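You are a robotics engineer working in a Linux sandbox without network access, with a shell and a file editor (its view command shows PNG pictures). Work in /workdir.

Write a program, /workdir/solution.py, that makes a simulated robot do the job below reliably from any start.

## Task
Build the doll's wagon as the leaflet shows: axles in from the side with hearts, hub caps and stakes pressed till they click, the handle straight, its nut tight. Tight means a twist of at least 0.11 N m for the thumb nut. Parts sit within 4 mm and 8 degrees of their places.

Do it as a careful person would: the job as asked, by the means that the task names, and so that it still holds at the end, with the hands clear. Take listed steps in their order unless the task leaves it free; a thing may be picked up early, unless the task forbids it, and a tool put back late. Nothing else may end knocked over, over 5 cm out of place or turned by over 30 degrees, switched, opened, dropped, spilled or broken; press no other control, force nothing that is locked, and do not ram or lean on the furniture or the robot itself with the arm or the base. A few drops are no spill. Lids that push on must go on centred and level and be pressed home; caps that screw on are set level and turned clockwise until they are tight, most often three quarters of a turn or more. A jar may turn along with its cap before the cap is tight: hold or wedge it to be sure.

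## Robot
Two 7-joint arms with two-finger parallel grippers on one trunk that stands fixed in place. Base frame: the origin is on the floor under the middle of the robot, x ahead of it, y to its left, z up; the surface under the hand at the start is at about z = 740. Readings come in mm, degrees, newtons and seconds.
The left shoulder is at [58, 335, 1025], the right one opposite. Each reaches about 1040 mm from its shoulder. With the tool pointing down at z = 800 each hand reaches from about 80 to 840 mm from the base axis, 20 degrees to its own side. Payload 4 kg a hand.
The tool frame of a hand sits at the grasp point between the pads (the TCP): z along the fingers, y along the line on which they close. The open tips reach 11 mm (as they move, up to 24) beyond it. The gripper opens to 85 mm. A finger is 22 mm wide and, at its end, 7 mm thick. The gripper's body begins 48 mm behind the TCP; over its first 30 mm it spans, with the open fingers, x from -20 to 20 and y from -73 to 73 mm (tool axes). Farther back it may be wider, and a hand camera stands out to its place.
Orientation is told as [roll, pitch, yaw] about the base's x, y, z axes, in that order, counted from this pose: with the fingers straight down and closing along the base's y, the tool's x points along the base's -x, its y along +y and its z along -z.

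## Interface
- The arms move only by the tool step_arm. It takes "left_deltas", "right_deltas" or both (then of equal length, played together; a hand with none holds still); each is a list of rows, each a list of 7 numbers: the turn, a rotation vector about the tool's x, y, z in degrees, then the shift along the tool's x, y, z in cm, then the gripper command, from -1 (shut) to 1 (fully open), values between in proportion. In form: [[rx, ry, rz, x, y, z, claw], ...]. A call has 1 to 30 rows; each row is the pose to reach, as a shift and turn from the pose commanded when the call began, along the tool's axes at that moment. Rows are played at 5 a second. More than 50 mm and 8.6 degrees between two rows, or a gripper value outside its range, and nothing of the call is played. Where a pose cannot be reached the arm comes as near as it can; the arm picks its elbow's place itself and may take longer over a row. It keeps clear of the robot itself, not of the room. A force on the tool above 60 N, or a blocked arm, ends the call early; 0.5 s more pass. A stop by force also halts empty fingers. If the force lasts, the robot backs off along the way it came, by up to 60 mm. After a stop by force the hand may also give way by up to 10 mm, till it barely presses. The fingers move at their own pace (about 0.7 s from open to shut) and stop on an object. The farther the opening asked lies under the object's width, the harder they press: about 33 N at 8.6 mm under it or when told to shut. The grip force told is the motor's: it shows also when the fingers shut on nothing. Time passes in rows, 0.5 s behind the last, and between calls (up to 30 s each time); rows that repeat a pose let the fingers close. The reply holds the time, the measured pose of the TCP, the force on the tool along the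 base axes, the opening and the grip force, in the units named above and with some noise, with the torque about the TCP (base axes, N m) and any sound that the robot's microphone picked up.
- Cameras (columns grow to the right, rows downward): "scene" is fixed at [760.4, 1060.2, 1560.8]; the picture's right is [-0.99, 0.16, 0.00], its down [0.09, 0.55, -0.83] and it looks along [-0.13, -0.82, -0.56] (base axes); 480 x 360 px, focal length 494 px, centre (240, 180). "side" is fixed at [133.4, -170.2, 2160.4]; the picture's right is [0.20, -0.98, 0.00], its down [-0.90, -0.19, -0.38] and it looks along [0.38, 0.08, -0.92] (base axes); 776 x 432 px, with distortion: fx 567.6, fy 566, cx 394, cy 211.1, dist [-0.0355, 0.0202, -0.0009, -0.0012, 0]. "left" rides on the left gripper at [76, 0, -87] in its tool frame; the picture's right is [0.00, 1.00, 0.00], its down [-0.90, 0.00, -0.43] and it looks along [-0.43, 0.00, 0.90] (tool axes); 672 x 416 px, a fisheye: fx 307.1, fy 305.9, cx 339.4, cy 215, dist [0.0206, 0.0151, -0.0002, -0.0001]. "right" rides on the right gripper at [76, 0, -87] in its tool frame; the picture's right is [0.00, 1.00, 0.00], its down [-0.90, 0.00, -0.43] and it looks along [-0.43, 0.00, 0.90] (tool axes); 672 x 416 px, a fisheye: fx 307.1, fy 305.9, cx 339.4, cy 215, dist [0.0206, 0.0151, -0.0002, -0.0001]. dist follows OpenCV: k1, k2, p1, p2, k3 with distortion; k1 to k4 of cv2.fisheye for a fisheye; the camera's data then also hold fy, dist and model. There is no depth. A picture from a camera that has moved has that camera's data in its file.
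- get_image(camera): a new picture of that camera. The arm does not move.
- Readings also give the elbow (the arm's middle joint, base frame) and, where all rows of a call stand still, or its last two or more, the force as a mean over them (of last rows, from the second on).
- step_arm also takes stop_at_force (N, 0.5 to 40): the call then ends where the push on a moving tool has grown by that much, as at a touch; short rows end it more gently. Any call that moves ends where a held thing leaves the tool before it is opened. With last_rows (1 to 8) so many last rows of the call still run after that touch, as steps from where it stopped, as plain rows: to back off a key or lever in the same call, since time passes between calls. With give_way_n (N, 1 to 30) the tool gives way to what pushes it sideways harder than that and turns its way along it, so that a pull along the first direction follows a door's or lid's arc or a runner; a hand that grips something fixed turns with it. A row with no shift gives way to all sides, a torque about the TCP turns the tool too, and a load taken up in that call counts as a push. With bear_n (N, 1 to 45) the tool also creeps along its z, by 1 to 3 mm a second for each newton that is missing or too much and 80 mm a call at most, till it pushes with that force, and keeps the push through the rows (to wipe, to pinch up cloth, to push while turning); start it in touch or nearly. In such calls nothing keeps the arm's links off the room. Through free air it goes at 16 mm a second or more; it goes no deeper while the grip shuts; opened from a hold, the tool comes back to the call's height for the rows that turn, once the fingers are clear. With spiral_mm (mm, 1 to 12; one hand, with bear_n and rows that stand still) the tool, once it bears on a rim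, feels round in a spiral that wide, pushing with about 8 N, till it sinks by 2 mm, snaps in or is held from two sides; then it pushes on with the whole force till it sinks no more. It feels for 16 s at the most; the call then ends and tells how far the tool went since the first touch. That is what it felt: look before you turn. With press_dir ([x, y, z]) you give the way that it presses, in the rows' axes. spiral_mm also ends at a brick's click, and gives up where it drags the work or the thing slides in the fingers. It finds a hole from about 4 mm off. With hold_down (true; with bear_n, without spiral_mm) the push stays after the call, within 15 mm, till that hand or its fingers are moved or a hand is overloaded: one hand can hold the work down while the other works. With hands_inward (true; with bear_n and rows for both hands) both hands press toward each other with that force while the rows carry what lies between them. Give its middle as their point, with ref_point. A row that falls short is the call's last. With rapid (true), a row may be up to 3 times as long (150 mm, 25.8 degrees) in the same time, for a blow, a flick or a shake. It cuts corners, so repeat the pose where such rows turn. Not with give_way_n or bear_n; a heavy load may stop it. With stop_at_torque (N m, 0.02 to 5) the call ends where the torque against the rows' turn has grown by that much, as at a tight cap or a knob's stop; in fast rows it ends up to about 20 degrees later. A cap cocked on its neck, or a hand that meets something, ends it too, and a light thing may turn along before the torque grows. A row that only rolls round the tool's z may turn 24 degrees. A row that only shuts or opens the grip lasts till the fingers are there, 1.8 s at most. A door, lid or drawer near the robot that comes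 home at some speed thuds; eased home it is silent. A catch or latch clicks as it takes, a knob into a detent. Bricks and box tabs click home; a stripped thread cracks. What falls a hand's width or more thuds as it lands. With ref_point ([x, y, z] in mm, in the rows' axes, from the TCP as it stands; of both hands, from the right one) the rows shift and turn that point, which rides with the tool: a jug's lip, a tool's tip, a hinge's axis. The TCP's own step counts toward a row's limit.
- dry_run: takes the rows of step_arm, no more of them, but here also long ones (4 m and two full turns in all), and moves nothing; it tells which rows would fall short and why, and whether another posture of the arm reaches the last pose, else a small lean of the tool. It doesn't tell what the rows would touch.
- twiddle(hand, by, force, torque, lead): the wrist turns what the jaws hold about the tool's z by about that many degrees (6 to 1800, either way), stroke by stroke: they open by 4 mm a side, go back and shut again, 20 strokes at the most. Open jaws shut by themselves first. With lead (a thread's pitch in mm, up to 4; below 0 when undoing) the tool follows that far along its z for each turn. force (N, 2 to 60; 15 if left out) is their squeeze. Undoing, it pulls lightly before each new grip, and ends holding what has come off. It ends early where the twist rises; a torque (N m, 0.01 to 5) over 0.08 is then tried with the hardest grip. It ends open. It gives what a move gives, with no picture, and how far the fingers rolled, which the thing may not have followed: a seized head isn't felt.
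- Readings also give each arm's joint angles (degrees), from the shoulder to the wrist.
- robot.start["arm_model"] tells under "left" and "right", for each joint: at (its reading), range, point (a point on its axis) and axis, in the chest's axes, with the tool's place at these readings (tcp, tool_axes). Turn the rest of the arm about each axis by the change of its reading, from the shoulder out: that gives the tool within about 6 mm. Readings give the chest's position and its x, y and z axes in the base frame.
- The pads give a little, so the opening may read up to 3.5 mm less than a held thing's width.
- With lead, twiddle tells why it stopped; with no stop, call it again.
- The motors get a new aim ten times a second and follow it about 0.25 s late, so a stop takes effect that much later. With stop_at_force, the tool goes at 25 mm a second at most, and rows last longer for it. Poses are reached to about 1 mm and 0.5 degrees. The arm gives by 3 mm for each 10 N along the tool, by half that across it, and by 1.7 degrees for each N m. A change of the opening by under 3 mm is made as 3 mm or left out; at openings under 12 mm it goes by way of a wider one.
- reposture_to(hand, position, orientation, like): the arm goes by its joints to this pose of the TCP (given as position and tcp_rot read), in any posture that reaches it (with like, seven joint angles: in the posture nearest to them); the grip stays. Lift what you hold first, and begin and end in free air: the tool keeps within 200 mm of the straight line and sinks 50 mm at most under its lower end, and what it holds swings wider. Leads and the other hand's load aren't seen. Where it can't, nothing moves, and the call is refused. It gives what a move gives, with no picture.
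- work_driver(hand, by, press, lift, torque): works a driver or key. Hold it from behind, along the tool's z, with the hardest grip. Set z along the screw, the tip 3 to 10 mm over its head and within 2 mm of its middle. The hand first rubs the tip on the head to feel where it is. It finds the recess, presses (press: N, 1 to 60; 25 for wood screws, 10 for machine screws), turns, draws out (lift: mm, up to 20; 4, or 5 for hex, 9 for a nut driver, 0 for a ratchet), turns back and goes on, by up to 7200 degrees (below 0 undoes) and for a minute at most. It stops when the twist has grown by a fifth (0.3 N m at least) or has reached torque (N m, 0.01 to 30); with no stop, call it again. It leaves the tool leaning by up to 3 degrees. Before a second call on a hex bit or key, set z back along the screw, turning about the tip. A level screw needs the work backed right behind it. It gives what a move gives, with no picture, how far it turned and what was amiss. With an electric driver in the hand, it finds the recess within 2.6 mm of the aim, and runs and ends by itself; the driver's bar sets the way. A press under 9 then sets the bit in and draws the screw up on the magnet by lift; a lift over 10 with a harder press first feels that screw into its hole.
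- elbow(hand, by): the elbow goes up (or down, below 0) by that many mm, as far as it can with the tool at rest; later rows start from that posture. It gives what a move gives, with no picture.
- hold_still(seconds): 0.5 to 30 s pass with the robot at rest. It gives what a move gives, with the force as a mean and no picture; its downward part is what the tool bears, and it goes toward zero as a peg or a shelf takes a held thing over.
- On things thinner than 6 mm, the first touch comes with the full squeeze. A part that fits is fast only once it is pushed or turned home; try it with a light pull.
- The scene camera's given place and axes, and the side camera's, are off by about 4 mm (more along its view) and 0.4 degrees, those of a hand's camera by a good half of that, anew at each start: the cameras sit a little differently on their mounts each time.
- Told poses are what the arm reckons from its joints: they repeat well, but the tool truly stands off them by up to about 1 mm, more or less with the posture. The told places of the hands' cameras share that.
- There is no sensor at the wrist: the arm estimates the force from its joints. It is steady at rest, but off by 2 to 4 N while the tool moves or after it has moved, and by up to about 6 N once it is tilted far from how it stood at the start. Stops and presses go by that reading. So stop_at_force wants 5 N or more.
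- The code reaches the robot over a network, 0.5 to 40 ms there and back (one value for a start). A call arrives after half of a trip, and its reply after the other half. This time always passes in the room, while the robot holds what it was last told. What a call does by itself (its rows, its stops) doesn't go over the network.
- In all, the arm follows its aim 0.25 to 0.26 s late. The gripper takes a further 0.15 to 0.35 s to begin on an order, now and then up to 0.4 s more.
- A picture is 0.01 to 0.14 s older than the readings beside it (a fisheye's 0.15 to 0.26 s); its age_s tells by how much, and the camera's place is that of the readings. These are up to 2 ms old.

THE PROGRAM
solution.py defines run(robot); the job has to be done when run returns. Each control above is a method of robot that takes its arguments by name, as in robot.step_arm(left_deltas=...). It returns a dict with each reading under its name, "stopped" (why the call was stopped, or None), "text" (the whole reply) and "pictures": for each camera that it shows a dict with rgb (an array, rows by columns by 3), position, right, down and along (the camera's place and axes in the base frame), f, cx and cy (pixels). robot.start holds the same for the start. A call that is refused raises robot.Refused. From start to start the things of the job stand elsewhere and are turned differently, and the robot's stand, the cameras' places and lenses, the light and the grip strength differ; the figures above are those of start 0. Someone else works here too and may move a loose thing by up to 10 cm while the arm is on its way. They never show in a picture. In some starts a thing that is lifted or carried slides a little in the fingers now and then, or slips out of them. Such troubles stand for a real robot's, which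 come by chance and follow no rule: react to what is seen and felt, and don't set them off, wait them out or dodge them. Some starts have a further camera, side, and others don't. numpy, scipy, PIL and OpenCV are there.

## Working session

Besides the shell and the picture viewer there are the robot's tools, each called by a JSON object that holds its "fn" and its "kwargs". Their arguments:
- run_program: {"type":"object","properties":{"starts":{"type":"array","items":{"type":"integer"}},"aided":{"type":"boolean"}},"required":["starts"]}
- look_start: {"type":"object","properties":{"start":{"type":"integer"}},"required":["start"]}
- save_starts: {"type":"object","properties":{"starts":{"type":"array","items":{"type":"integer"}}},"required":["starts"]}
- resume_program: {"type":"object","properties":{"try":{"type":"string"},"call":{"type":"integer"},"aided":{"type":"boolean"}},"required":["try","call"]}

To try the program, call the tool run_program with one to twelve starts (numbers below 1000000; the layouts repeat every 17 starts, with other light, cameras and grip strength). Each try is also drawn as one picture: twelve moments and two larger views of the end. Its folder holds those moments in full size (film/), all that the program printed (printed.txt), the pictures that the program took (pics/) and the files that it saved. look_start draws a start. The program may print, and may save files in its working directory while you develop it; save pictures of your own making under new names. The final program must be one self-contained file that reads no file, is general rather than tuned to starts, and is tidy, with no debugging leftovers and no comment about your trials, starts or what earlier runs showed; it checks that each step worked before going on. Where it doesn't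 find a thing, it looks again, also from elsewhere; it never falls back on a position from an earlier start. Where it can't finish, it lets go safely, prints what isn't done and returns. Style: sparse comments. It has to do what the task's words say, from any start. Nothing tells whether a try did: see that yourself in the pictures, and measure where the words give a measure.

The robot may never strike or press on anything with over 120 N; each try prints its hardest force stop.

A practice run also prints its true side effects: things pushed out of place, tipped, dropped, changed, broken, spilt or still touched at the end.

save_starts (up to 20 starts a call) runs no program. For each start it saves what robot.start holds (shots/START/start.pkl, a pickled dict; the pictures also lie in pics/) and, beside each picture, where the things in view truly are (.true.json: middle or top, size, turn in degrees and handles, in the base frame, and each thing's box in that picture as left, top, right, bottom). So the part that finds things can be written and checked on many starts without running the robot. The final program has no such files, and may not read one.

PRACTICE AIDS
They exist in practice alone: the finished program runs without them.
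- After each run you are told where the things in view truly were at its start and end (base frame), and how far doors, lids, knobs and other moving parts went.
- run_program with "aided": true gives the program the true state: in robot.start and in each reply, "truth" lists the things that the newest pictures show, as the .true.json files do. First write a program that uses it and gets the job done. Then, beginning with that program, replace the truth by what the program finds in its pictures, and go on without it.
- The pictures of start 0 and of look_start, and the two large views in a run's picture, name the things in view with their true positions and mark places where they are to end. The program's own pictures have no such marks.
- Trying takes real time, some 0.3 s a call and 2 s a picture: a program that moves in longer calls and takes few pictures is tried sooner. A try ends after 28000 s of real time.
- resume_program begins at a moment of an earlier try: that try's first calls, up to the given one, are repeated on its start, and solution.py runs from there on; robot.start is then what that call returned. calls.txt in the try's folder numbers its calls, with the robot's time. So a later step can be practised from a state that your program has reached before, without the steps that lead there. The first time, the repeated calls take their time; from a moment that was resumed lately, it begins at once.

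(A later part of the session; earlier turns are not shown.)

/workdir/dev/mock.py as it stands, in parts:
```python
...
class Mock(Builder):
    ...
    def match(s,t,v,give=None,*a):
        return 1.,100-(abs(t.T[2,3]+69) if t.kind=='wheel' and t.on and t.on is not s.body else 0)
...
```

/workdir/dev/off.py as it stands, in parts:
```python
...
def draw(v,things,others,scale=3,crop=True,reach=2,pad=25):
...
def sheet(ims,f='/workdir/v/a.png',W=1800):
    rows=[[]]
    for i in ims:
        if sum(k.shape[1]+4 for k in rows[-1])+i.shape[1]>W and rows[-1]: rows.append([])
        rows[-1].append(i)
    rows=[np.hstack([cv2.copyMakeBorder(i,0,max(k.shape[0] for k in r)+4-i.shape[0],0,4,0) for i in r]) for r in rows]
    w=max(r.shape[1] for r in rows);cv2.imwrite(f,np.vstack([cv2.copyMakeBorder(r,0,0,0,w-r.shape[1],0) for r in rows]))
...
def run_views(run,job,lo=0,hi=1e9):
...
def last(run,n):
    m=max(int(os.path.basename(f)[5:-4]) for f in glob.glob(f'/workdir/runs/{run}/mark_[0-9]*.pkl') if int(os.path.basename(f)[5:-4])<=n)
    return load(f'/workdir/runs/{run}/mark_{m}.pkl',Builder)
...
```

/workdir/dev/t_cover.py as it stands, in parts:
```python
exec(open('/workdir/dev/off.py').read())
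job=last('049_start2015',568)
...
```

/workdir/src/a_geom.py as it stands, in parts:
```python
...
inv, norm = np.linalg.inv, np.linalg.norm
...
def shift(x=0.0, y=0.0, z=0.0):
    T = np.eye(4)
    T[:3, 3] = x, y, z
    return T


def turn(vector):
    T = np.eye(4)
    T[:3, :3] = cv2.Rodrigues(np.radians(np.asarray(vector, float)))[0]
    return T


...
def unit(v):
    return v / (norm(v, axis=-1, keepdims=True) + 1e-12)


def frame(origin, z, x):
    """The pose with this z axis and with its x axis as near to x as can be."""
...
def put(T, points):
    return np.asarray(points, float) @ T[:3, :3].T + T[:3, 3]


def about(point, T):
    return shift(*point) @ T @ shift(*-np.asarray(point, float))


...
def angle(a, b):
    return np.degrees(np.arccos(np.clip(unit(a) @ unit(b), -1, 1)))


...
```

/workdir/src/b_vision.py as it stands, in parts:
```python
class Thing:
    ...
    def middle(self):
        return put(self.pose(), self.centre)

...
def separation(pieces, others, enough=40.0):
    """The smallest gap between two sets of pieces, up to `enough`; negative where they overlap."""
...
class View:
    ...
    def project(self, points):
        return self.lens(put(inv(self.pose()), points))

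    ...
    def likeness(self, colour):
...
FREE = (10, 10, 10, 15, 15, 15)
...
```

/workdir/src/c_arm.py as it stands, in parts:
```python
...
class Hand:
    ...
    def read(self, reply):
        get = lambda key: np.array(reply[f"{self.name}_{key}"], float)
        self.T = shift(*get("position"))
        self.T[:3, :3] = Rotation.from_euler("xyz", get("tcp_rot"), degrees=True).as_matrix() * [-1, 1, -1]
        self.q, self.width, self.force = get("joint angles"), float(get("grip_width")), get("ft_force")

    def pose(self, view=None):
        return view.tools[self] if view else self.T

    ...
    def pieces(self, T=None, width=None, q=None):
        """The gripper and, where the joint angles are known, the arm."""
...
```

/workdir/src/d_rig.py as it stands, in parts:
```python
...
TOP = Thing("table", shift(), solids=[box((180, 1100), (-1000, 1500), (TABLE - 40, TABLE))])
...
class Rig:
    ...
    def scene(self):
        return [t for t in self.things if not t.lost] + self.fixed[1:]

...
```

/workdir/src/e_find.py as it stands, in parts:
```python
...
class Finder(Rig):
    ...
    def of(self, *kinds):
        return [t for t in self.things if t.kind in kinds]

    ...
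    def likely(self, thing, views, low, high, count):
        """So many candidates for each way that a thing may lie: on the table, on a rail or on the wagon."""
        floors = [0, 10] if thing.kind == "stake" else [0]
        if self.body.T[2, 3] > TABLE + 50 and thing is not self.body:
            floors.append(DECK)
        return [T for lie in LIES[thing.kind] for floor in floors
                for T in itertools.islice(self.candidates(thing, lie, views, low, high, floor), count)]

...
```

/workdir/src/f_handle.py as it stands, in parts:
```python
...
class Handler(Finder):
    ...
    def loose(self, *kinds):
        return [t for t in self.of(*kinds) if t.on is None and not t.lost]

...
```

View /workdir/v/a.png

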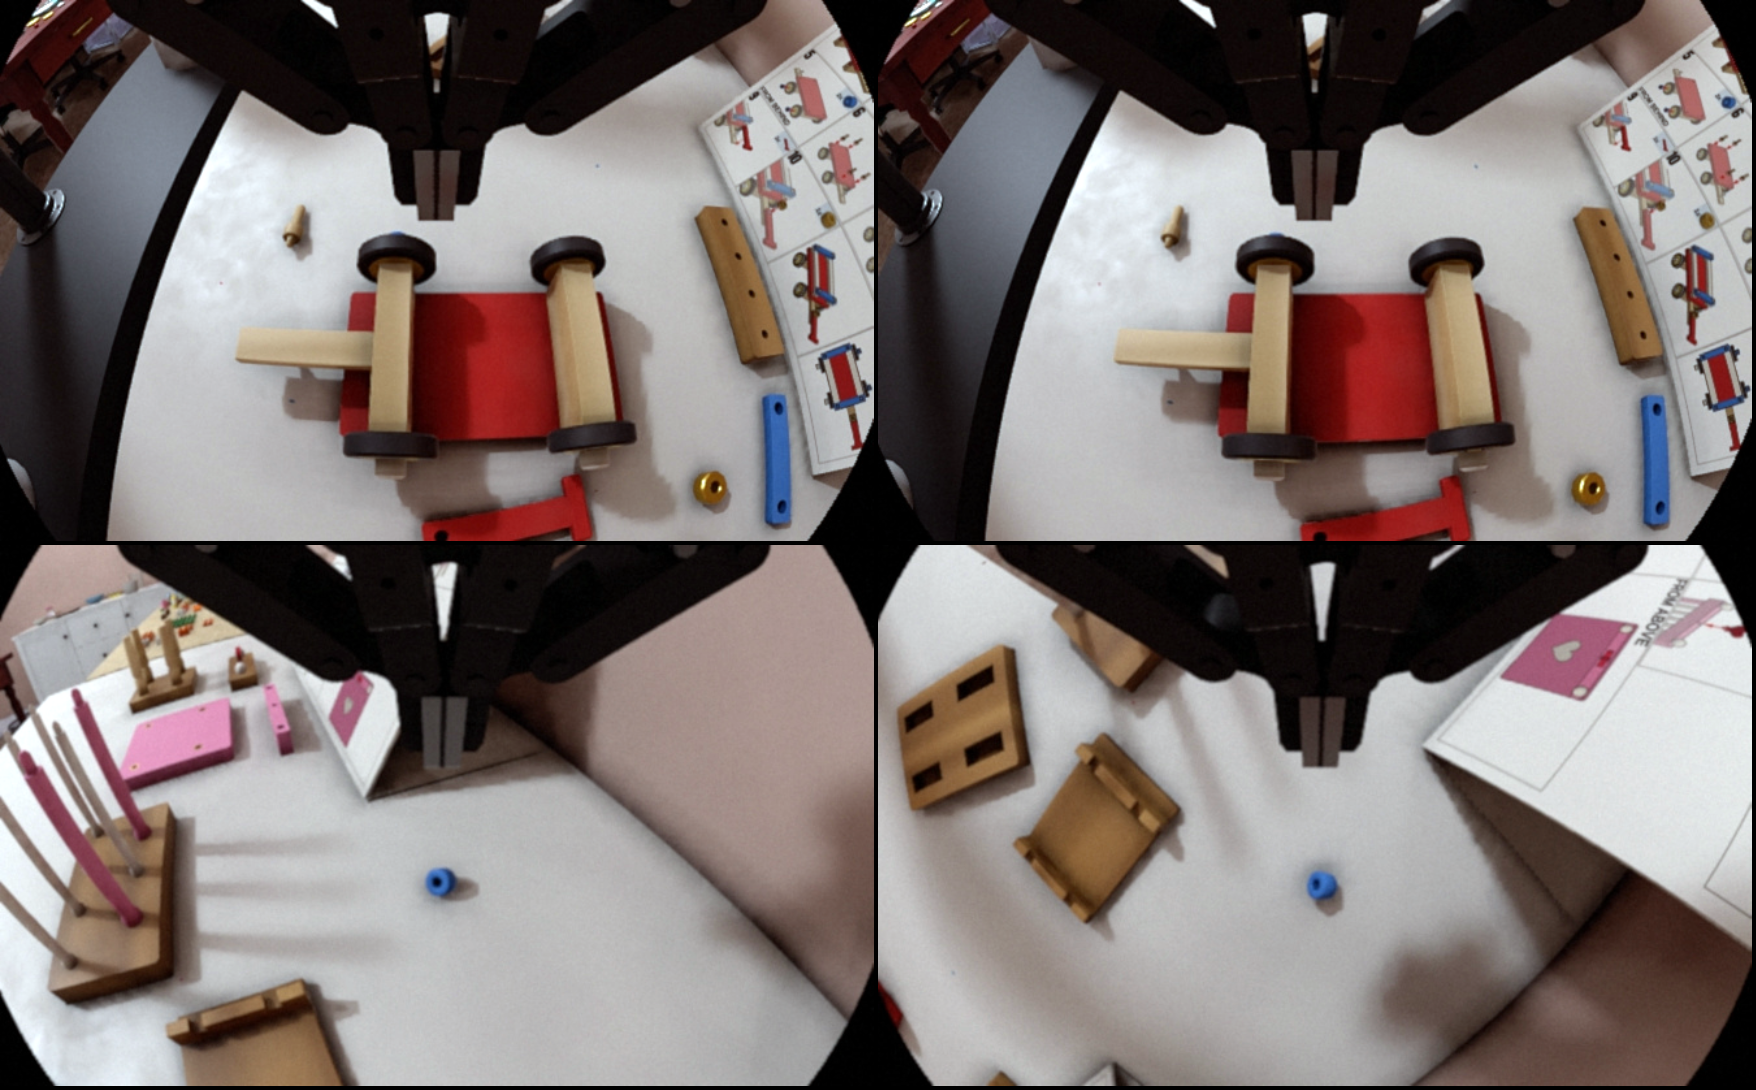

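```bash
cd /workdir; cat src/b_vision.py
```

```text
class Thing:
    """A part or fixture. Its pose T counts from what it is on: the room, a hand or another thing."""

    def __init__(self, kind, T, on=None, solids=None):
        self.kind, self.T, self.on = kind, T, on
        self.solids = solids or SHAPES[kind]
        corners = np.vstack([s.corners for s in self.solids])
        self.centre = (corners.min(0) + corners.max(0)) / 2
        self.lost = self.propped = False

    def base(self, view=None):
        return np.eye(4) if self.on is None else self.on.pose(view)

    def pose(self, view=None):
        return self.base(view) @ self.T

    def middle(self):
        return put(self.pose(), self.centre)

    def move_to(self, on):
        T = self.pose()
        self.on = on
        self.T = inv(self.base()) @ T

    def rides(self, other):
        return self is other or self.on is other or isinstance(self.on, Thing) and self.on.rides(other)

    def pieces(self, view=None):
        T = self.pose(view)
        return [(s, T) for s in self.solids]


def first_hit(origin, rays, pieces):
    """For each ray the index of the nearest piece it meets (-1 for none) and the distance."""
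    who, depth = np.full(len(rays), -1), np.full(len(rays), np.inf)
    for i, (solid, T) in enumerate(pieces):
        start = (origin - T[:3, 3]) @ T[:3, :3]
        local = rays @ T[:3, :3]
        to = solid.centre - start
        near = np.flatnonzero(to @ to - (local @ to) ** 2 < solid.radius ** 2)
        if len(near):
            slope = local[near] @ solid.planes[:, :3].T + 1e-12
            t = -(solid.planes[:, :3] @ start + solid.planes[:, 3]) / slope
            enter, leave = np.where(slope < 0, t, -np.inf).max(1), np.where(slope > 0, t, np.inf).min(1)
            hit = (enter < leave) & (enter > 0) & (enter < depth[near])
            who[near[hit]], depth[near[hit]] = i, enter[hit]
    return who, depth


def separation(pieces, others, enough=40.0):
    """The smallest gap between two sets of pieces, up to `enough`; negative where they overlap."""
    pieces, others = ([p for p in group if not p[0].paint] for group in (pieces, others))
    if not pieces or not others:
        return enough
    centres = np.array([put(T, s.centre) for s, T in pieces])
    radii = np.array([s.radius for s, _ in pieces])
    for b, B in others:
        back = inv(B)
        bound = b.distance(put(back, centres)) - radii
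        for i in np.argsort(bound):
            if bound[i] >= enough:
                break
            a, A = pieces[i]
            enough = min(enough, b.distance(put(back @ A, a.skin)).min())
            if b.radius < 200:
                enough = min(enough, a.distance(put(inv(A) @ B, b.skin)).min())
    return enough


# ---------------------------------------------------------------- seeing

def ramp(x, low, high):
    return np.clip((x - low) / (high - low), 0, 1)


def sample(image, uv):
    uv = uv.astype(np.float32)
    return cv2.remap(image, uv[..., 0], uv[..., 1], cv2.INTER_LINEAR, borderMode=cv2.BORDER_REPLICATE)


class View:
    """A hand camera's picture, balanced so that the table is a neutral 1."""

    def __init__(self, hand, picture, hands):
        self.hand = hand
        self.tools = {h: h.T for h in hands}
        self.arms = [piece for h in hands for piece in h.pieces()]
        self.focal = np.array([picture["f"], picture["fy"]])
        self.centre = np.array([picture["cx"], picture["cy"]])
        self.bend = np.r_[np.asarray(picture["dist"])[3::-1], 1]
        rgb = np.asarray(picture["rgb"], np.float32)
        self.size = np.array(rgb.shape[1::-1])
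        few = cv2.blur(rgb, (5, 5))[::4, ::4].reshape(-1, 3) + 1
        few = few[few.sum(1) > np.percentile(few.sum(1), 50)]
        tint = few / few.mean(1, keepdims=True)
        if hand.tint is None:
            hand.tint = np.median(tint, 0)
        plain = norm(tint - hand.tint, axis=1) < 0.1
        white = np.median(few[plain], 0) if plain.sum() > 300 else hand.tint * np.median(few.mean(1))
        self.rgb = (rgb / white).astype(np.float32)
        self.maps, self.wobble = {}, np.eye(4)

    def pose(self):
        return self.tools[self.hand] @ self.hand.mount @ self.wobble

    def lens(self, points):
        r = norm(points[..., :2], axis=-1, keepdims=True) + 1e-9
        t = np.arctan2(r, points[..., 2:])
        return points[..., :2] / r * t * np.polyval(self.bend, np.minimum(t * t, 2)) * self.focal + self.centre

    def project(self, points):
        return self.lens(put(inv(self.pose()), points))

    def rays(self, uv):
        xy = (uv - self.centre) / self.focal
        t = r = norm(xy, axis=-1, keepdims=True) + 1e-9
        for _ in range(6):
            t = r / np.polyval(self.bend, t * t)
        return np.concatenate([xy / r * np.sin(t), np.cos(t)], -1) @ self.pose()[:3, :3].T

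    def holds(self, uv, margin=4):
        inside = ((uv > margin) & (uv < self.size - 1 - margin)).all(-1)
        return inside & (norm(uv - self.centre, axis=-1) < 0.48 * self.size[0])

    def likeness(self, colour):
        if colour not in self.maps:
            soft = cv2.GaussianBlur(self.rgb, (0, 0), 0.7) + 0.04
            r, g, b = np.log(soft).transpose(2, 0, 1)
            value = soft.max(2)
            red = ramp(r - g - 0.5 * (g - b), 0.45, 0.95)
            warm = (g - b - 0.3 * np.maximum(r - g, 0)) * (1 - red)
            if colour == "hole":
                image = -np.log(value) / 0.7
            elif colour in ("light", "ivory"):
                image = b / (0.5 if colour == "light" else 0.25)
            elif colour == "dot":
                image = ramp(value / cv2.morphologyEx(value, cv2.MORPH_CLOSE, np.ones((25, 25))), 0.8, 0.35)
            elif colour == "white":
                around = cv2.medianBlur(np.clip(value * 150, 0, 255).astype(np.uint8), 81) / np.float32(150)
                image = ramp(soft.min(2) / (around + 0.01), 0.85, 1.12)
            else:
                image = {"red": red, "blue": ramp(b - r, 0.25, 0.8), "wood": ramp(warm, 0.08, 0.28),
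                         "pale": ramp(warm, 0.05, 0.2) * ramp(warm, 0.55, 0.35) * ramp(value, 0.4, 0.8),
                         "brown": ramp(warm, 0.25, 0.45) * ramp(r - g, 0.12, 0.25),
                         "brass": ramp(warm, 0.35, 0.75), "yellow": ramp(2 * g - b - r, 0.35, 0.8),
                         "black": ramp(value, 0.55, 0.3) * ramp(warm, 0.35, 0.15) * (1 - red),
                         }.get(colour, 0 * red)
            self.maps[colour] = image.astype(np.float32)
        return self.maps[colour]

    def covered(self, pieces):
        """The mask of the pixels that these pieces fill."""
        mask = np.zeros(self.size[::-1], np.uint8)
        for solid, T in (p for p in pieces if p[0].colour):
            points = put(inv(self.pose()) @ T, solid.skin)
            uv = self.lens(points[unit(points)[:, 2] > 0.2])
            if len(uv) > 2:
                cv2.fillConvexPoly(mask, cv2.convexHull(uv.astype(np.int32)), 1)
        return cv2.dilate(mask, np.ones((7, 7)))

    def outline(self, solid, T):
        """Points round the solid's silhouette, their pixels and the outward normals."""
        seen = inv(self.pose()) @ T
        corners = put(seen, solid.corners)
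        flat = corners @ frame((0, 0, 0), put(seen, solid.centre), X + 0.01 * Y)[:3, :3]
        flat = flat[:, :2] / np.maximum(flat[:, 2:], 1)
        ring = cv2.convexHull(flat.astype(np.float32) * 1000, returnPoints=False)[:, 0]
        ring = np.r_[ring, ring[0]]
        run = np.r_[0, np.cumsum(norm(np.diff(unit(corners[ring]), axis=0), axis=1))] * self.focal[0]
        count = int(np.clip(run[-1] / 3, 12, 160))
        at = (np.arange(count) + 0.5) * run[-1] / count
        points, ahead = (np.stack([np.interp(at + d, run, c) for c in solid.corners[ring].T], 1) for d in (0, 0.2))
        uv = self.lens(put(seen, points))
        along = unit(self.lens(put(seen, ahead)) - uv)
        return put(T, points), uv, np.stack([along[:, 1], -along[:, 0]], 1)

    def edges(self, thing, others, reach):
        """Where the picture has the outline of a thing, with the stakes and rails on it: points (its own frame),
        normals, matched offsets, found flags and weights."""
        origin = self.pose()[:3, 3]
        group = [thing] + [t for t in others if t.on is thing and t.kind in ("stake", "long rail", "short rail")]
        own = [p for t in group for p in t.pieces(self)]
        pieces = own + [p for p in sum((t.pieces(self) for t in others if t not in group), self.arms) if p[0].colour]
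        rings = [self.outline(*p) for p in own]
        index = np.concatenate([np.full(len(r[0]), i) for i, r in enumerate(rings)])
        points, uv, out = (np.vstack(part) for part in zip(*rings))
        probes = self.rays(np.vstack([uv - 0.8 * out, uv + 2.5 * out]))
        who, depth = (a.reshape(2, -1) for a in first_hit(origin, probes, pieces))
        colours = np.array([s.colour for s, _ in pieces] + ["table"])
        inner, outer = colours[index], colours[who[1]]
        paint, bold = np.array([s.paint for s, _ in own])[index], np.isin(outer, ("red", "blue", "yellow", "black"))
        keep = (who[0] == index) & (depth[1] > norm(points - origin, axis=1) - 3) & self.holds(uv)
        keep &= (inner != outer) & (inner != "steel") & ((inner != "white") | bold)
        keep &= ((inner != "black") | (outer != "finger")) & (~paint | (who[1] >= 0) & (who[1] < len(own)))
        points, uv, out, paint, bold, inner, outer = (a[keep] for a in (points, uv, out, paint, bold, inner, outer))
        points = put(inv(thing.pose(self)), points)
        if not len(points):
            return points, out, np.zeros(0), paint, np.zeros(0)

        t = np.arange(-reach - 1.5, reach + 1.6, 0.5)
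        line = uv[:, None] + t[:, None] * out[:, None]
        profile = np.zeros(line.shape[:2])
        inner = np.where(np.isin(inner, ("pale", "wood")) & (outer == "brown"), "light", inner)
        for colour in set(inner) - {"white"}:
            profile[inner == colour] = sample(self.likeness(colour), line[inner == colour])
        for colour in set(outer[bold]):
            some = (outer == colour) & (inner != "hole") & (inner != "ivory")
            if some.any():
                profile[some] = (profile[some] - sample(self.likeness(colour), line[some])) * 0.6
        step = profile[:, :-6] - profile[:, 6:]
        step = np.minimum(np.where((inner == "ivory")[:, None], abs(step), step), 1.5)
        best = (step * (1 - 0.4 * (t[3:-3] / reach) ** 2)).argmax(1)
        offset = t[3:-3][best]
        found = step[np.arange(len(best)), best] > 0.3
        for _ in range(2):
            rgb = sample(self.rgb, uv[:, None] + (offset[:, None] + np.linspace(-2, 2, 9))[..., None] * out[:, None])
            span = rgb[:, :1] - rgb[:, -1:]
            share = np.clip(((rgb - rgb[:, -1:]) * span).sum(2) / ((span * span).sum(2) + 1e-6), 0, 1)
            offset = offset + np.clip((share.sum(1) - 4.5) * 0.5, -0.8, 0.8)
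        return points, out, (uv * out).sum(1) + offset, found, 1.0 + 2 * paint


# How far a fit may move something along and about its x, y and z.
FLAT, STILL = (15, 15, 0, 0, 0, 10), (0.7, 0.7, 0, 0, 0, 0.4)
FREE = (10, 10, 10, 15, 15, 15)
SNUG, SLID = (0.8, 0.5, 0.8, 0.6, 0.8, 0.6), (6, 0.5, 6, 0.6, 10, 0.6)
WOBBLE, MOUNTING = (0.5, 0.5, 0.7, 0.12, 0.12, 0.12), (3, 3, 4, 0.5, 0.5, 0.5)


def fit(gives, views, others, reach=8, tune=False):
    """Moves things, each as far as its give allows, till their outlines match the views. Each picture may be a
    little off and each outline a little fat or thin; with `tune` the camera's mount moves too.
    Returns for each thing the outline points that matched and those in view."""
    things, pairs = list(gives), list(itertools.product(range(len(gives)), range(len(views))))
    sigma = np.r_[np.ravel([*gives.values(), *[WOBBLE] * len(views), np.multiply(MOUNTING, tune)]), [0.4] * len(pairs)]
    stiffness, total, fat = (sigma + 1e-6) ** -2, np.zeros(len(sigma)), len(sigma) - len(pairs)
    for width in (reach, max(reach / 2, 3), 3, 2):
        marks = [views[j].edges(things[i], others, width) for i, j in pairs]
        for tolerance in (0.7 * width, 0.45 * width, 0.3 * width):
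            H, g, tally = np.diag(stiffness), -total * stiffness, np.zeros((len(things), 2))
            for k, ((i, j), (points, out, target, found, sharp)) in enumerate(zip(pairs, marks)):
                thing, view = things[i], views[j]
                to_camera = inv(view.pose()) @ thing.base(view)
                placed = put(thing.T, points)
                seen = put(to_camera, placed)
                now = (view.lens(seen) * out).sum(1)
                slope = np.stack([(view.lens(seen + 0.1 * e) * out).sum(1) - now for e in np.eye(3)], 1) / 0.1
                pull = slope @ to_camera[:3, :3]
                camera = np.hstack([-slope, -np.radians(np.cross(seen, slope))])
                J = np.column_stack([pull, np.radians(np.cross(placed - put(thing.T, thing.centre), pull)),
                                     camera, camera, np.ones(len(now))])
                error = target - now - total[fat + k]
                weight = found * sharp / (1 + (error / tolerance) ** 2) ** 2 / 2
                slots = np.r_[6 * i + np.arange(6), 6 * (len(things) + j) + np.arange(6), fat - 6:fat, fat + k]
                H[np.ix_(slots, slots)] += J.T @ (J * weight[:, None])
                g[slots] += J.T @ (weight * error)
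                tally[i] += sharp @ (found & (abs(error) < 1.3)), sharp.sum()
            step = np.linalg.solve(H, g)
            total += step
            *moves, mount = step[:fat].reshape(-1, 6)
            for thing, d in zip(things, moves):
                thing.T = shift(*d[:3]) @ about(put(thing.T, thing.centre), turn(d[3:])) @ thing.T
            for view, d in zip(views, moves[len(things):]):
                view.wobble = view.wobble @ shift(*d[:3]) @ turn(d[3:])
            if tune:
                views[0].hand.mount = views[0].hand.mount @ shift(*mount[:3]) @ turn(mount[3:])
    for view in views:
        view.wobble = np.eye(4)
    return tally


STANDING, OVER = turn(Y * 90), turn(X * 180)
WHEEL_SLOTS = [shift(x, y, 34) @ STANDING for x in (-28, 28) for y in (-40, 40)]
AXLE_SLOTS = [shift(86.5, y, 21) @ STANDING for y in (-22, 22)]
DECK = 69.7

# The ways each kind lies: its pose over a spot of the table, its colours with their heights, the turns to try.
# An axle's second way is with a wheel on it; the last way of a wheel or an axle is in its holder.
LIES = {
    "body": [(OVER, {"red": 10, "wood": 50}, range(0, 360, 4)),
             (shift(0, 0, DECK), {"red": DECK, "wood": 40}, range(0, 360, 4))],
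    "rack": [(shift(), {"brown": 16, "black": 52}, range(0, 180, 4))],
    "cradle": [(shift(), {"brown": 12, "pale": 23}, range(0, 360, 3))],
    "block": [(shift(), {"brown": 18, "dot": 20}, range(0, 180, 3))],
    "long rail": [(shift(), {"white": 10, "dot": 10}, np.arange(0, 180, 1.5))],
    "short rail": [(shift(), {"blue": 7}, range(0, 180, 4))],
    "handle": [(shift(-45), {"red": 6}, range(0, 360, 5))],
    "nut": [(shift(), {"brass": 9}, [0]), (shift(-7, 0, 12) @ STANDING, {"brass": 16}, range(0, 180, 20))],
    "cap": [(OVER, {"blue": 8}, [0]), (shift(6.5, 0, 8.8) @ STANDING, {"blue": 11}, range(0, 360, 30)),
            (shift(0, 0, 13), {"blue": 8}, [0])],
    "stake": [(shift(23.8, 0, 10.8) @ turn(Y * 82), {"wood": 9}, range(0, 360, 12))],
    "wheel": [(shift(0, 0, 7), {"yellow": 14, "black": 12}, [0])]
             + [(shift(0, 0, z) @ STANDING, {"black": z + 18}, range(0, 180, 10)) for z in (28, 34)],
    "axle": [(shift(81.5, 0, z) @ turn(Y * slope), {"pale": height}, range(0, 360, 2))
             for z, slope, height in ((2.9, 92.3, 8), (44, 77, 28), (21, 90, 23))],
}
CONTENTS = {"rack": [("wheel", T) for T in WHEEL_SLOTS], "cradle": [("axle", T) for T in AXLE_SLOTS]}
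CELL = 2.0


def from_above(views, colour, height, corner, shape, blockers):
    """A map of the colour's likeness at that height over the table, merged from the views."""
    grid = np.dstack([*(np.indices(shape) * CELL + np.reshape(corner, (2, 1, 1))), np.full(shape, TABLE + height)])
    total, weights = np.zeros(shape), np.full(shape, 1e-4)
    for view in views:
        uv = view.project(grid)
        away = view.pose()[:3, 3] - grid
        far = norm(away, axis=2)
        hidden = view.covered(view.arms + [(s, T) for t in blockers for s, T in t.pieces(view)
                                           if put(T, s.corners)[:, 2].max() > TABLE + height + 3])
        weight = view.holds(uv) * (sample(hidden, uv) == 0) * (away[..., 2] / far) ** 3 * (300 / far) ** 2
        total += weight * sample(view.likeness(colour), uv)
        weights += weight
    return (total / weights).astype(np.float32)


def stencil(pieces, colour, yaw):
    """Positive where the pieces show the colour from above, negative round that."""
    half = int(max(norm(put(T, s.corners)[:, :2], axis=1).max() for s, T in pieces) / CELL) + 7
    mask = np.zeros((2 * half + 1,) * 2, np.uint8)
    for solid, T in sorted(pieces, key=lambda p: put(p[1], p[0].corners)[:, 2].max()):
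        xy = put(turn(Z * yaw) @ T, solid.corners)[:, 1::-1] / CELL + half
        shows = solid.colour == {"dot": "hole"}.get(colour, colour)
        cv2.fillConvexPoly(mask, cv2.convexHull((xy * 16).astype(np.int32)), int(shows), shift=4)
    inner = cv2.erode(mask, np.ones((3, 3))) + 0.3 * mask
    ring = cv2.dilate(mask, cv2.getStructuringElement(cv2.MORPH_ELLIPSE, (9, 9))) - mask
    return (inner / inner.sum() - ring / ring.sum()).astype(np.float32)


def search(pieces, colours, yaws, views, low, high, blockers, floor):
    """The best matches of pieces that lie on a floor between two corners, as (score, level pose)."""
    pad = len(stencil(pieces, next(iter(colours)), 0)) // 2
    corner = np.asarray(low, float) - pad * CELL
    shape = tuple((np.subtract(high, low) / CELL).astype(int) + 2 * pad + 1)
    maps = {c: from_above(views, c, floor + h, corner, shape, blockers) for c, h in colours.items()}
    best, best_yaw = np.zeros(np.subtract(shape, 2 * pad)), np.zeros(np.subtract(shape, 2 * pad))
    for yaw in yaws:
        parts = [np.maximum(cv2.matchTemplate(maps[c], stencil(pieces, c, yaw), cv2.TM_CCORR), 0) for c in colours]
        score = np.prod(parts, 0) ** (1 / len(parts))
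        best_yaw[score > best] = yaw
        best = np.maximum(best, score)
    for _ in range(25):
        i, j = np.unravel_index(best.argmax(), best.shape)
        yield best[i, j], level(low[0] + i * CELL, low[1] + j * CELL, best_yaw[i, j], TABLE + floor)
        cv2.circle(best, (int(j), int(i)), 9, 0, -1)
```

```bash
cd /workdir; cat dev/mock.py; cat > /tmp/a.py <<'E'
exec(open('/workdir/dev/off.py').read())
job=last('051_start2022',600);cap=job.loose('cap')[0]
for lo,hi in((546,558),(565,573),(580,587)):
    V=run_views('051_start2022',job,lo,hi);cap.lost=True
    print(len(V))
    for T in job.likely(cap,V,cap.middle()[:2]-50,cap.middle()[:2]+50,1):
        for a in range(0,360,45) if abs(T[2,2])<.5 else [0]:
            cap.T=about(put(T,cap.centre),turn(Z*a))@T;r=job.match(cap,V);print('  ',a,np.round(r,2),cap.middle(),cap.T[:3,2])
E
python3 /tmp/a.py
```

```text
exec(open('/workdir/dev/maps.py').read().split("if __name__")[0])
import traceback
class Mock(Builder):
    def __init__(s,path,seed=0):
        j=load(path);s.__dict__.update(j.__dict__)
        s.clicks=0;s.zones={};s.daring=0.;s.dice=np.random.default_rng(1);s.places={};s.fast=set();s.overview=None;s.inspected=False
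        s.middle=s.of('block')[0].T[1,3];s.t=0;s.expect={};s.notes=[];s.stroke=0;s.step='';s.relays=0;s.target=None;s.ims=[]
        for t in s.things: t.lost=t.propped=False
        for h in s.hands:
            h.free=h.aim;h.opening=85.;n=Hand(pickle.load(open('/workdir/shots/%s/start.pkl'%path.split('start')[1].split('/')[0],'rb')),h.name);h.berth,h.parked,h.links=n.berth,n.parked,n.links
        flats=[p for t in s.of(*FLATS) for p in t.pieces()]
        rng=np.random.default_rng(seed)
        if seed:
            for t in s.of(*FLATS,'cap','nut','stake'):
                for _ in range(50):
                    T=t.T;t.T=shift(*rng.normal(0,35,2),0)@about(t.middle(),turn(Z*rng.uniform(0,360)))@T
                    p=t.middle()
                    if 340<p[0]<890 and norm(p[:2]-[58,0])<940 and separation(t.pieces(),[p for o in s.scene() if o is not t for p in o.pieces()],8)>=8: break
                    t.T=T
            flats=[p for t in s.of(*FLATS) for p in t.pieces()]
        for t in s.of('stake'):
            p=t.middle();T=level(p[0],p[1],heading(t.T[:3,2]))@LIES['stake'][0][0]
            if separation([(x,T) for x in t.solids],flats,0)<-2: t.propped=True
            else: t.T=T
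    def note(s,*a):
        m=s.step+': '+' '.join(map(str,a))
        if m not in s.notes: s.notes.append(m)
    def call(s,control,**k):
        r={'stopped':None,'text':''};s.t+=.55
        if control=='twiddle':
            s.stroke+=1;s.t+=4
            if s.stroke>5: r['stopped']='torque asked for';s.t+=27*6
        if control=='reposture_to':
            h=getattr(s,k['hand']);h.q=np.array(k['like']);0
        if control=='step_arm':
            for h in s.hands:
                rows=k.get(h.name+'_deltas')
                if not rows: continue
                s.t+=.2*len(rows)
                w=(rows[0][6]+1)*42.5
                if w>0: s.expect[h]=0 if h.claw>-1 and h.width<w-1 and s.target is None else s.expect.get(h,0)
                h.width=w if w>0 else s.expect.get(h,0)
                prev=np.eye(4)
                for i,row in enumerate(rows):
                    D=shift(*np.array(row[3:6])*10)@turn(row[:3]);T=h.aim@D;E=inv(prev)@D;prev=D
                    if norm(E[:3,3])>50 or norm(turn_of(E))>8.6 and not (norm(turn_of(E)[:2])<.1 and norm(turn_of(E))<24): s.note('ROW TOO LONG',round(norm(E[:3,3])),round(norm(turn_of(E)),1))
                    if i==len(rows)-1 or i%4==3 and not s.travelling:
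                        q,st=h.posture(T)
                        if q is None or st>1.15: s.note('STRAIN',h.name,round(st,1),T[:3,3].round(-1),None if q is None else q.round(-1))
                        if q is not None:
                            if abs(q[6]-h.q[6])>250 and not s.travelling: s.note('WRAP',h.name,s.where(),q.round(),h.q.round())
                            h.q=q
                        if not s.travelling:
                            P=h.pieces(T,h.width,h.q)
                            for o in s.scene()+[TOP]:
                                if not o.rides(h) and o is not s.target:
                                    g=separation(P,o.pieces(),0)
                                    if g<-1.5 and not(s.step.startswith(('press','handle')) and o.kind in('stake','body')) and not(o.kind in('cap','axle') and h.width==0) and not (o.kind=='wheel' and s.step.endswith('axle') and 'let_go' in str(s.where())): s.note('HIT',h.name,o.kind,round(g),s.where(),[i for i,p in enumerate(P) if separation([p],o.pieces(),0)<0],T[:3,3].round())
                            g=separation(P,s.other(h).pieces(),8)
                            if g<4: s.note('HANDS',round(g),s.where(),h.name,T[:3,3].round(),h.q.round(),s.other(h).T[:3,3].round())
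                h.T=T
        return r
    travelling=False
    def where(s): return [f.name+str(f.lineno) for f in traceback.extract_stack() if f.filename=='lib' and f.name not in('play','lines','line','settle','build')][-2:]
    def travel(s,*a,**k):
        was,s.travelling=s.travelling,True
        try: super().travel(*a,**k)
        except Trouble as e:
            h,T=a[:2];q=h.posture(T)[0];st=[f.name+str(f.lineno) for f in traceback.extract_stack()[-5:-1]]
            if q is not None:
                ld=[(x,T@inv(h.T)@P) for t in s.load(h) for x,P in t.pieces()];w=max(h.width,42.5*(h.claw+1))
                G=lambda P:{o.kind:round(g) for o in s.scene()+[TOP,TRUNK] if not o.rides(h) and (g:=separation(P,o.pieces(),20))<20}|{'other':round(separation(P,s.other(h).pieces(),99))}
                s.note(e,h.name,st,'from',h.T[:3,3].round(),h.q.round(),G(h.pieces()),'to',T[:3,3].round(),q.round(),G(h.pieces(T,w,q)),'load',G(ld),s.other(h).busy)
                if os.environ.get('WAY') and not s.ims[9:]:
                    s.ims+=[s.ims[0]]*9;leg=s.leg(h,h.T,h.q,T,q,k.get('steady',False));print('DIRECT',leg is not None)
                    for P,qq in (list(zip(*leg))[::3] if leg else []):
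                        print(P[:3,3].round(),G(h.pieces(P,w,qq)+[(x,P@inv(h.T)@Q) for t in s.load(h) for x,Q in t.pieces()]))
            raise
        finally: s.travelling=was
    def reach(s,h,t,g,*a):
        s.expect[h]=g.width;s.target=t;super().reach(h,t,g,*a)
    def let_go(s,h,*a):
        super().let_go(h,*a);s.expect[h]=0
    def look(s,h): s.t+=.6;return 'view'
    def match(s,t,v,give=None,*a):
        return 1.,100-(abs(t.T[2,3]+69) if t.kind=='wheel' and t.on and t.on is not s.body else 0)
    def both_views(s,h,t,T):
        v=super().both_views(h,t,T)
        if len(v)<2: s.note('ONE VIEW',t.kind)
        return v
    def recognise(s,*a): return True
    def press(s,ways,most): s.clicks+=1;s.t+=6;return True
    def move_aside(s,t):
        if s.relays>16: raise SystemError('relays '+s.step+t.kind)
        s.relays+=1;super().move_aside(t)
    def tidy_up(s):
        s.fails=getattr(s,'fails',0)+1
        if s.fails>2: raise SystemError('fails')
        super().tidy_up()
    def steps(s):
        for x in super().steps():
            if s.step!=x[0] and x[0] in('second front wheel','rear left stake','last check'): s.ims.append(topmap(s.things+s.fixed[1:],s.name+' '+x[0]))
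            s.step=x[0];yield x
if __name__=='__main__':
    ims=[]
    for a in sys.argv[1:]:
        n,_,seed=a.partition('.')
        job=Mock(glob.glob(f'/workdir/runs/03[67]_start{n}/mark_survey.pkl')[0],int(seed or 0));t0=time.time();job.name=a
        print('=====',a)
        try:
            job.choose_places();print({k:(*map(int,P[:2,3].round()),round(heading(P[:3,0]))) for k,P in job.places.items()})
            job.build()
        except Exception: print(traceback.format_exc()[-(1 if 'SystemError' in traceback.format_exc() else 8)*50:]);job.ims=[topmap(job.things+job.fixed[1:],a,1,job.left.pieces()+job.right.pieces())];pickle.dump([(t.kind,t.pose(),t.propped) for t in job.things],open('/tmp/last.pkl','wb'))
        print('\n'.join(job.notes[:14]));print(a,'left',len(list(job.steps())),'relays',job.relays,'sim',round(job.t),'cpu',round(time.time()-t0));ims+=job.ims[:2];sys.stdout.flush()
    if ims: sheet(ims,f'/workdir/v/m{a}.png',W=1900)
2
   0 [ 0.78 29.  ] [806.64 392.44 746.4 ] [-0. -0. -1.]
   0 [ 0.88 33.5 ] [805.76 391.45 748.8 ] [-0.48  0.88  0.  ]
   45 [ 0.63 18.4 ] [806.16 391.75 748.8 ] [-0.99  0.17  0.  ]
   90 [ 0.7 39.2] [808.71 394.21 748.8 ] [-0.87 -0.5   0.  ]
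   135 [ 0.4 -1.3] [805.59 392.42 748.8 ] [-0.16 -0.99 -0.  ]
   180 [ 0.81 32.7 ] [805.39 391.99 748.8 ] [ 0.49 -0.87 -0.  ]
   225 [ 0.76 26.3 ] [805.3  391.53 748.8 ] [ 0.97 -0.23 -0.  ]
   270 [ 0.78 29.  ] [804.98 391.33 748.8 ] [ 0.91  0.42 -0.  ]
   315 [ 0.7 22.2] [805.69 391.64 748.8 ] [0.09 1.   0.  ]
   0 [ 0.64 46.6 ] [802.5  390.47 746.6 ] [-0. -0.  1.]
2
   0 [ 0.66 19.8 ] [806.71 392.09 746.4 ] [-0. -0. -1.]
   0 [ 0.83 32.4 ] [805.92 391.26 748.8 ] [-0.79  0.62  0.  ]
   45 [ 0.73 30.5 ] [806.57 391.65 748.8 ] [-0.94 -0.34  0.  ]
   90 [ 0.39 -3.7 ] [807.17 394.63 748.8 ] [-0.52 -0.85  0.  ]
   135 [ 0.76 32.9 ] [805.69 391.96 748.8 ] [ 0.37 -0.93  0.  ]
   180 [ 0.84 31.1 ] [805.45 391.6  748.8 ] [ 0.82 -0.57  0.  ]
   225 [ 0.83 33.4 ] [805.45 391.43 748.8 ] [ 0.97  0.25 -0.  ]
   270 [ 0.7 23.2] [805.62 391.56 748.8 ] [0.48 0.88 0.  ]
   315 [ 0.87 36.8 ] [805.93 391.55 748.8 ] [-0.36  0.93  0.  ]
   0 [ 0.48 13.6 ] [803.35 390.18 746.6 ] [-0.  0.  1.]
2
   0 [ 0.7 23.2] [806.67 392.23 746.4 ] [-0. -0. -1.]
   0 [ 0.76 27.3 ] [805.8  391.04 748.8 ] [-0.77  0.64  0.  ]
   45 [ 0.63 21.6 ] [806.51 391.41 748.8 ] [-0.94 -0.34  0.  ]
   90 [ 0.4 -2. ] [806.6  393.73 748.8 ] [-0.48 -0.88  0.  ]
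   135 [ 0.78 34.6 ] [805.58 391.92 748.8 ] [ 0.38 -0.93  0.  ]
   180 [ 0.84 31.1 ] [805.12 391.63 748.8 ] [ 0.81 -0.58  0.  ]
   225 [ 0.77 28.3 ] [805.23 391.34 748.8 ] [ 0.97  0.24 -0.  ]
   270 [ 0.74 26.6 ] [805.3  391.35 748.8 ] [0.5  0.87 0.  ]
   315 [ 0.81 31.7 ] [805.62 391.4  748.8 ] [-0.36  0.93  0.  ]
   0 [ 0.59 35.7 ] [802.58 390.19 746.6 ] [-0. -0.  1.]
```

```bash
cd /workdir; cat > /tmp/a.py <<'E'
exec(open('/workdir/dev/off.py').read())
job=last('051_start2022',600);cap=job.loose('cap')[0];ims=[]
V=run_views('051_start2022',job,546,558)+run_views('051_start2022',job,565,573)
for v in V:
    u=v.project(np.array([806,391,749.])).astype(int);print(norm(v.pose()[:3,3]-[806,391,749]),unit(v.pose()[:3,3]-[806,391,749]))
    c=lambda im:cv2.resize(im[u[1]-20:u[1]+20,u[0]-20:u[0]+20],None,fx=7,fy=7,interpolation=cv2.INTER_CUBIC)
    ims+=[c(np.clip(v.rgb[...,::-1]*190,0,255).astype(np.uint8))]+[c(np.dstack([np.clip(m,0,255).astype(np.uint8)]*3)) for m in (v.likeness('blue')*255,v.likeness('hole')*100,v.likeness('dot')*255)]
sheet(ims,W=1200)
E
python3 /tmp/a.py
```

```text
271.54316448194845 [-0.42 -0.51  0.75]
256.49797619693476 [-0.15  0.08  0.99]
263.6596087853693 [-0.3  -0.56  0.77]
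263.3171482587215 [-0.21  0.19  0.96]
```

View /workdir/v/a.png

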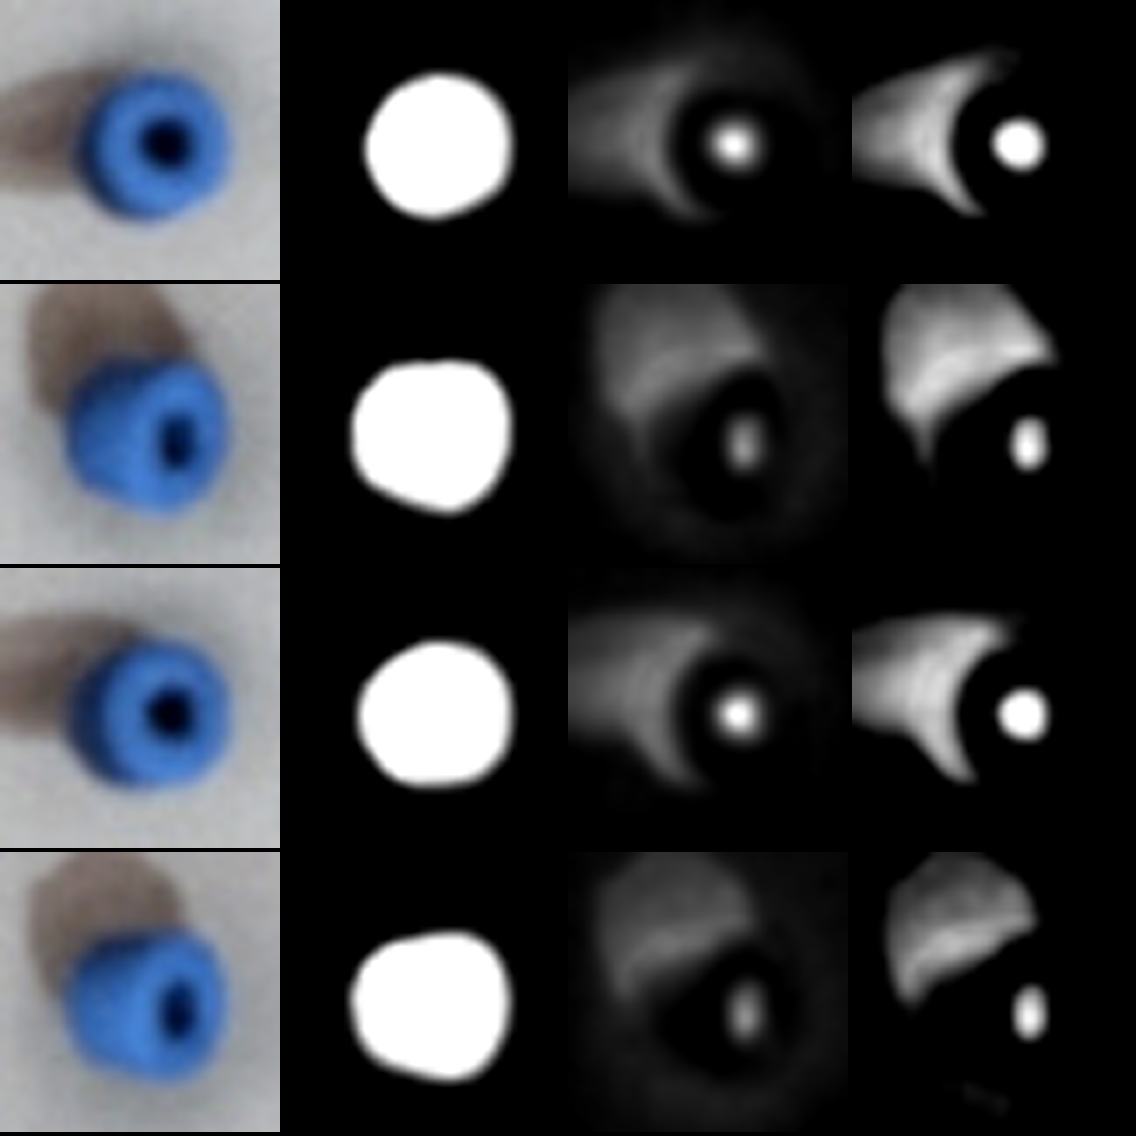

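```bash
cd /workdir; cat > /tmp/a.py <<'E'
exec(open('/workdir/dev/off.py').read())
job=last('051_start2022',600);cap=job.loose('cap')[0];ims=[]
V=run_views('051_start2022',job,546,558)+run_views('051_start2022',job,565,573)+run_views('051_start2022',job,580,587)
cap.T=frame((806,391,749),(-.4,-.65,.6),Z)@shift(0,0,6.5)
for r in(6,4,3): print(job.match(cap,V,FREE,r),cap.middle(),cap.T[:3,2],angle(cap.T[:3,2],Z),separation(cap.pieces(),TOP.pieces()))
ims=[draw(v,[cap],job.scene(),10,pad=6) for v in V]
V=run_views('051_start2022',job,470,520)
c=job.of('cap')
for v in V:
    if v.hand is job.left: ims.append(cv2.resize(np.clip(v.rgb[120:330,230:450,::-1]*190,0,255).astype(np.uint8),None,fx=2,fy=2,interpolation=cv2.INTER_CUBIC))
sheet(ims,W=1900)
E
python3 /tmp/a.py; grep -h -i "cap" runs/0[0-4]*/log.txt | grep -E "recognise" | cut -c1-150 | head -20
```

```text
(np.float64(1.0), np.float64(360.0)) [806.58 392.13 748.39] [-0.72 -0.32  0.62] 51.73764913509666 -1.3140181135921694
(np.float64(1.0), np.float64(360.0)) [806.62 392.11 748.34] [-0.72 -0.31  0.62] 51.923704420118284 -1.4093721688118421
(np.float64(1.0), np.float64(360.0)) [806.61 392.06 748.39] [-0.72 -0.31  0.62] 51.75814696831042 -0.9455030337991275
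[399 816s] fit#54 recognise cap ok  moved [ 0.   0.8 -0. ] at [789.1 204.5 746.4] true-[0 0 0] tilt0
[399 816s] fit#55 recognise cap ok  moved [ 30.8 -43.2   0. ] at [822.4 237.9 746.4] true-[0 0 0] tilt0
[670 1235s] fit#75 recognise cap ok  moved [-57.1  12.4   0. ] at [694.3 234.5 746.4] true-[0 0 0] tilt0
[414 812s] fit#58 recognise cap ok  moved [38.  64.2  0. ] at [841.3 234.8 746.4] 
[422 824s] fit#59 recognise cap ok  moved [ 0. -0. -0.] at [841.3 234.7 746.4] 
```

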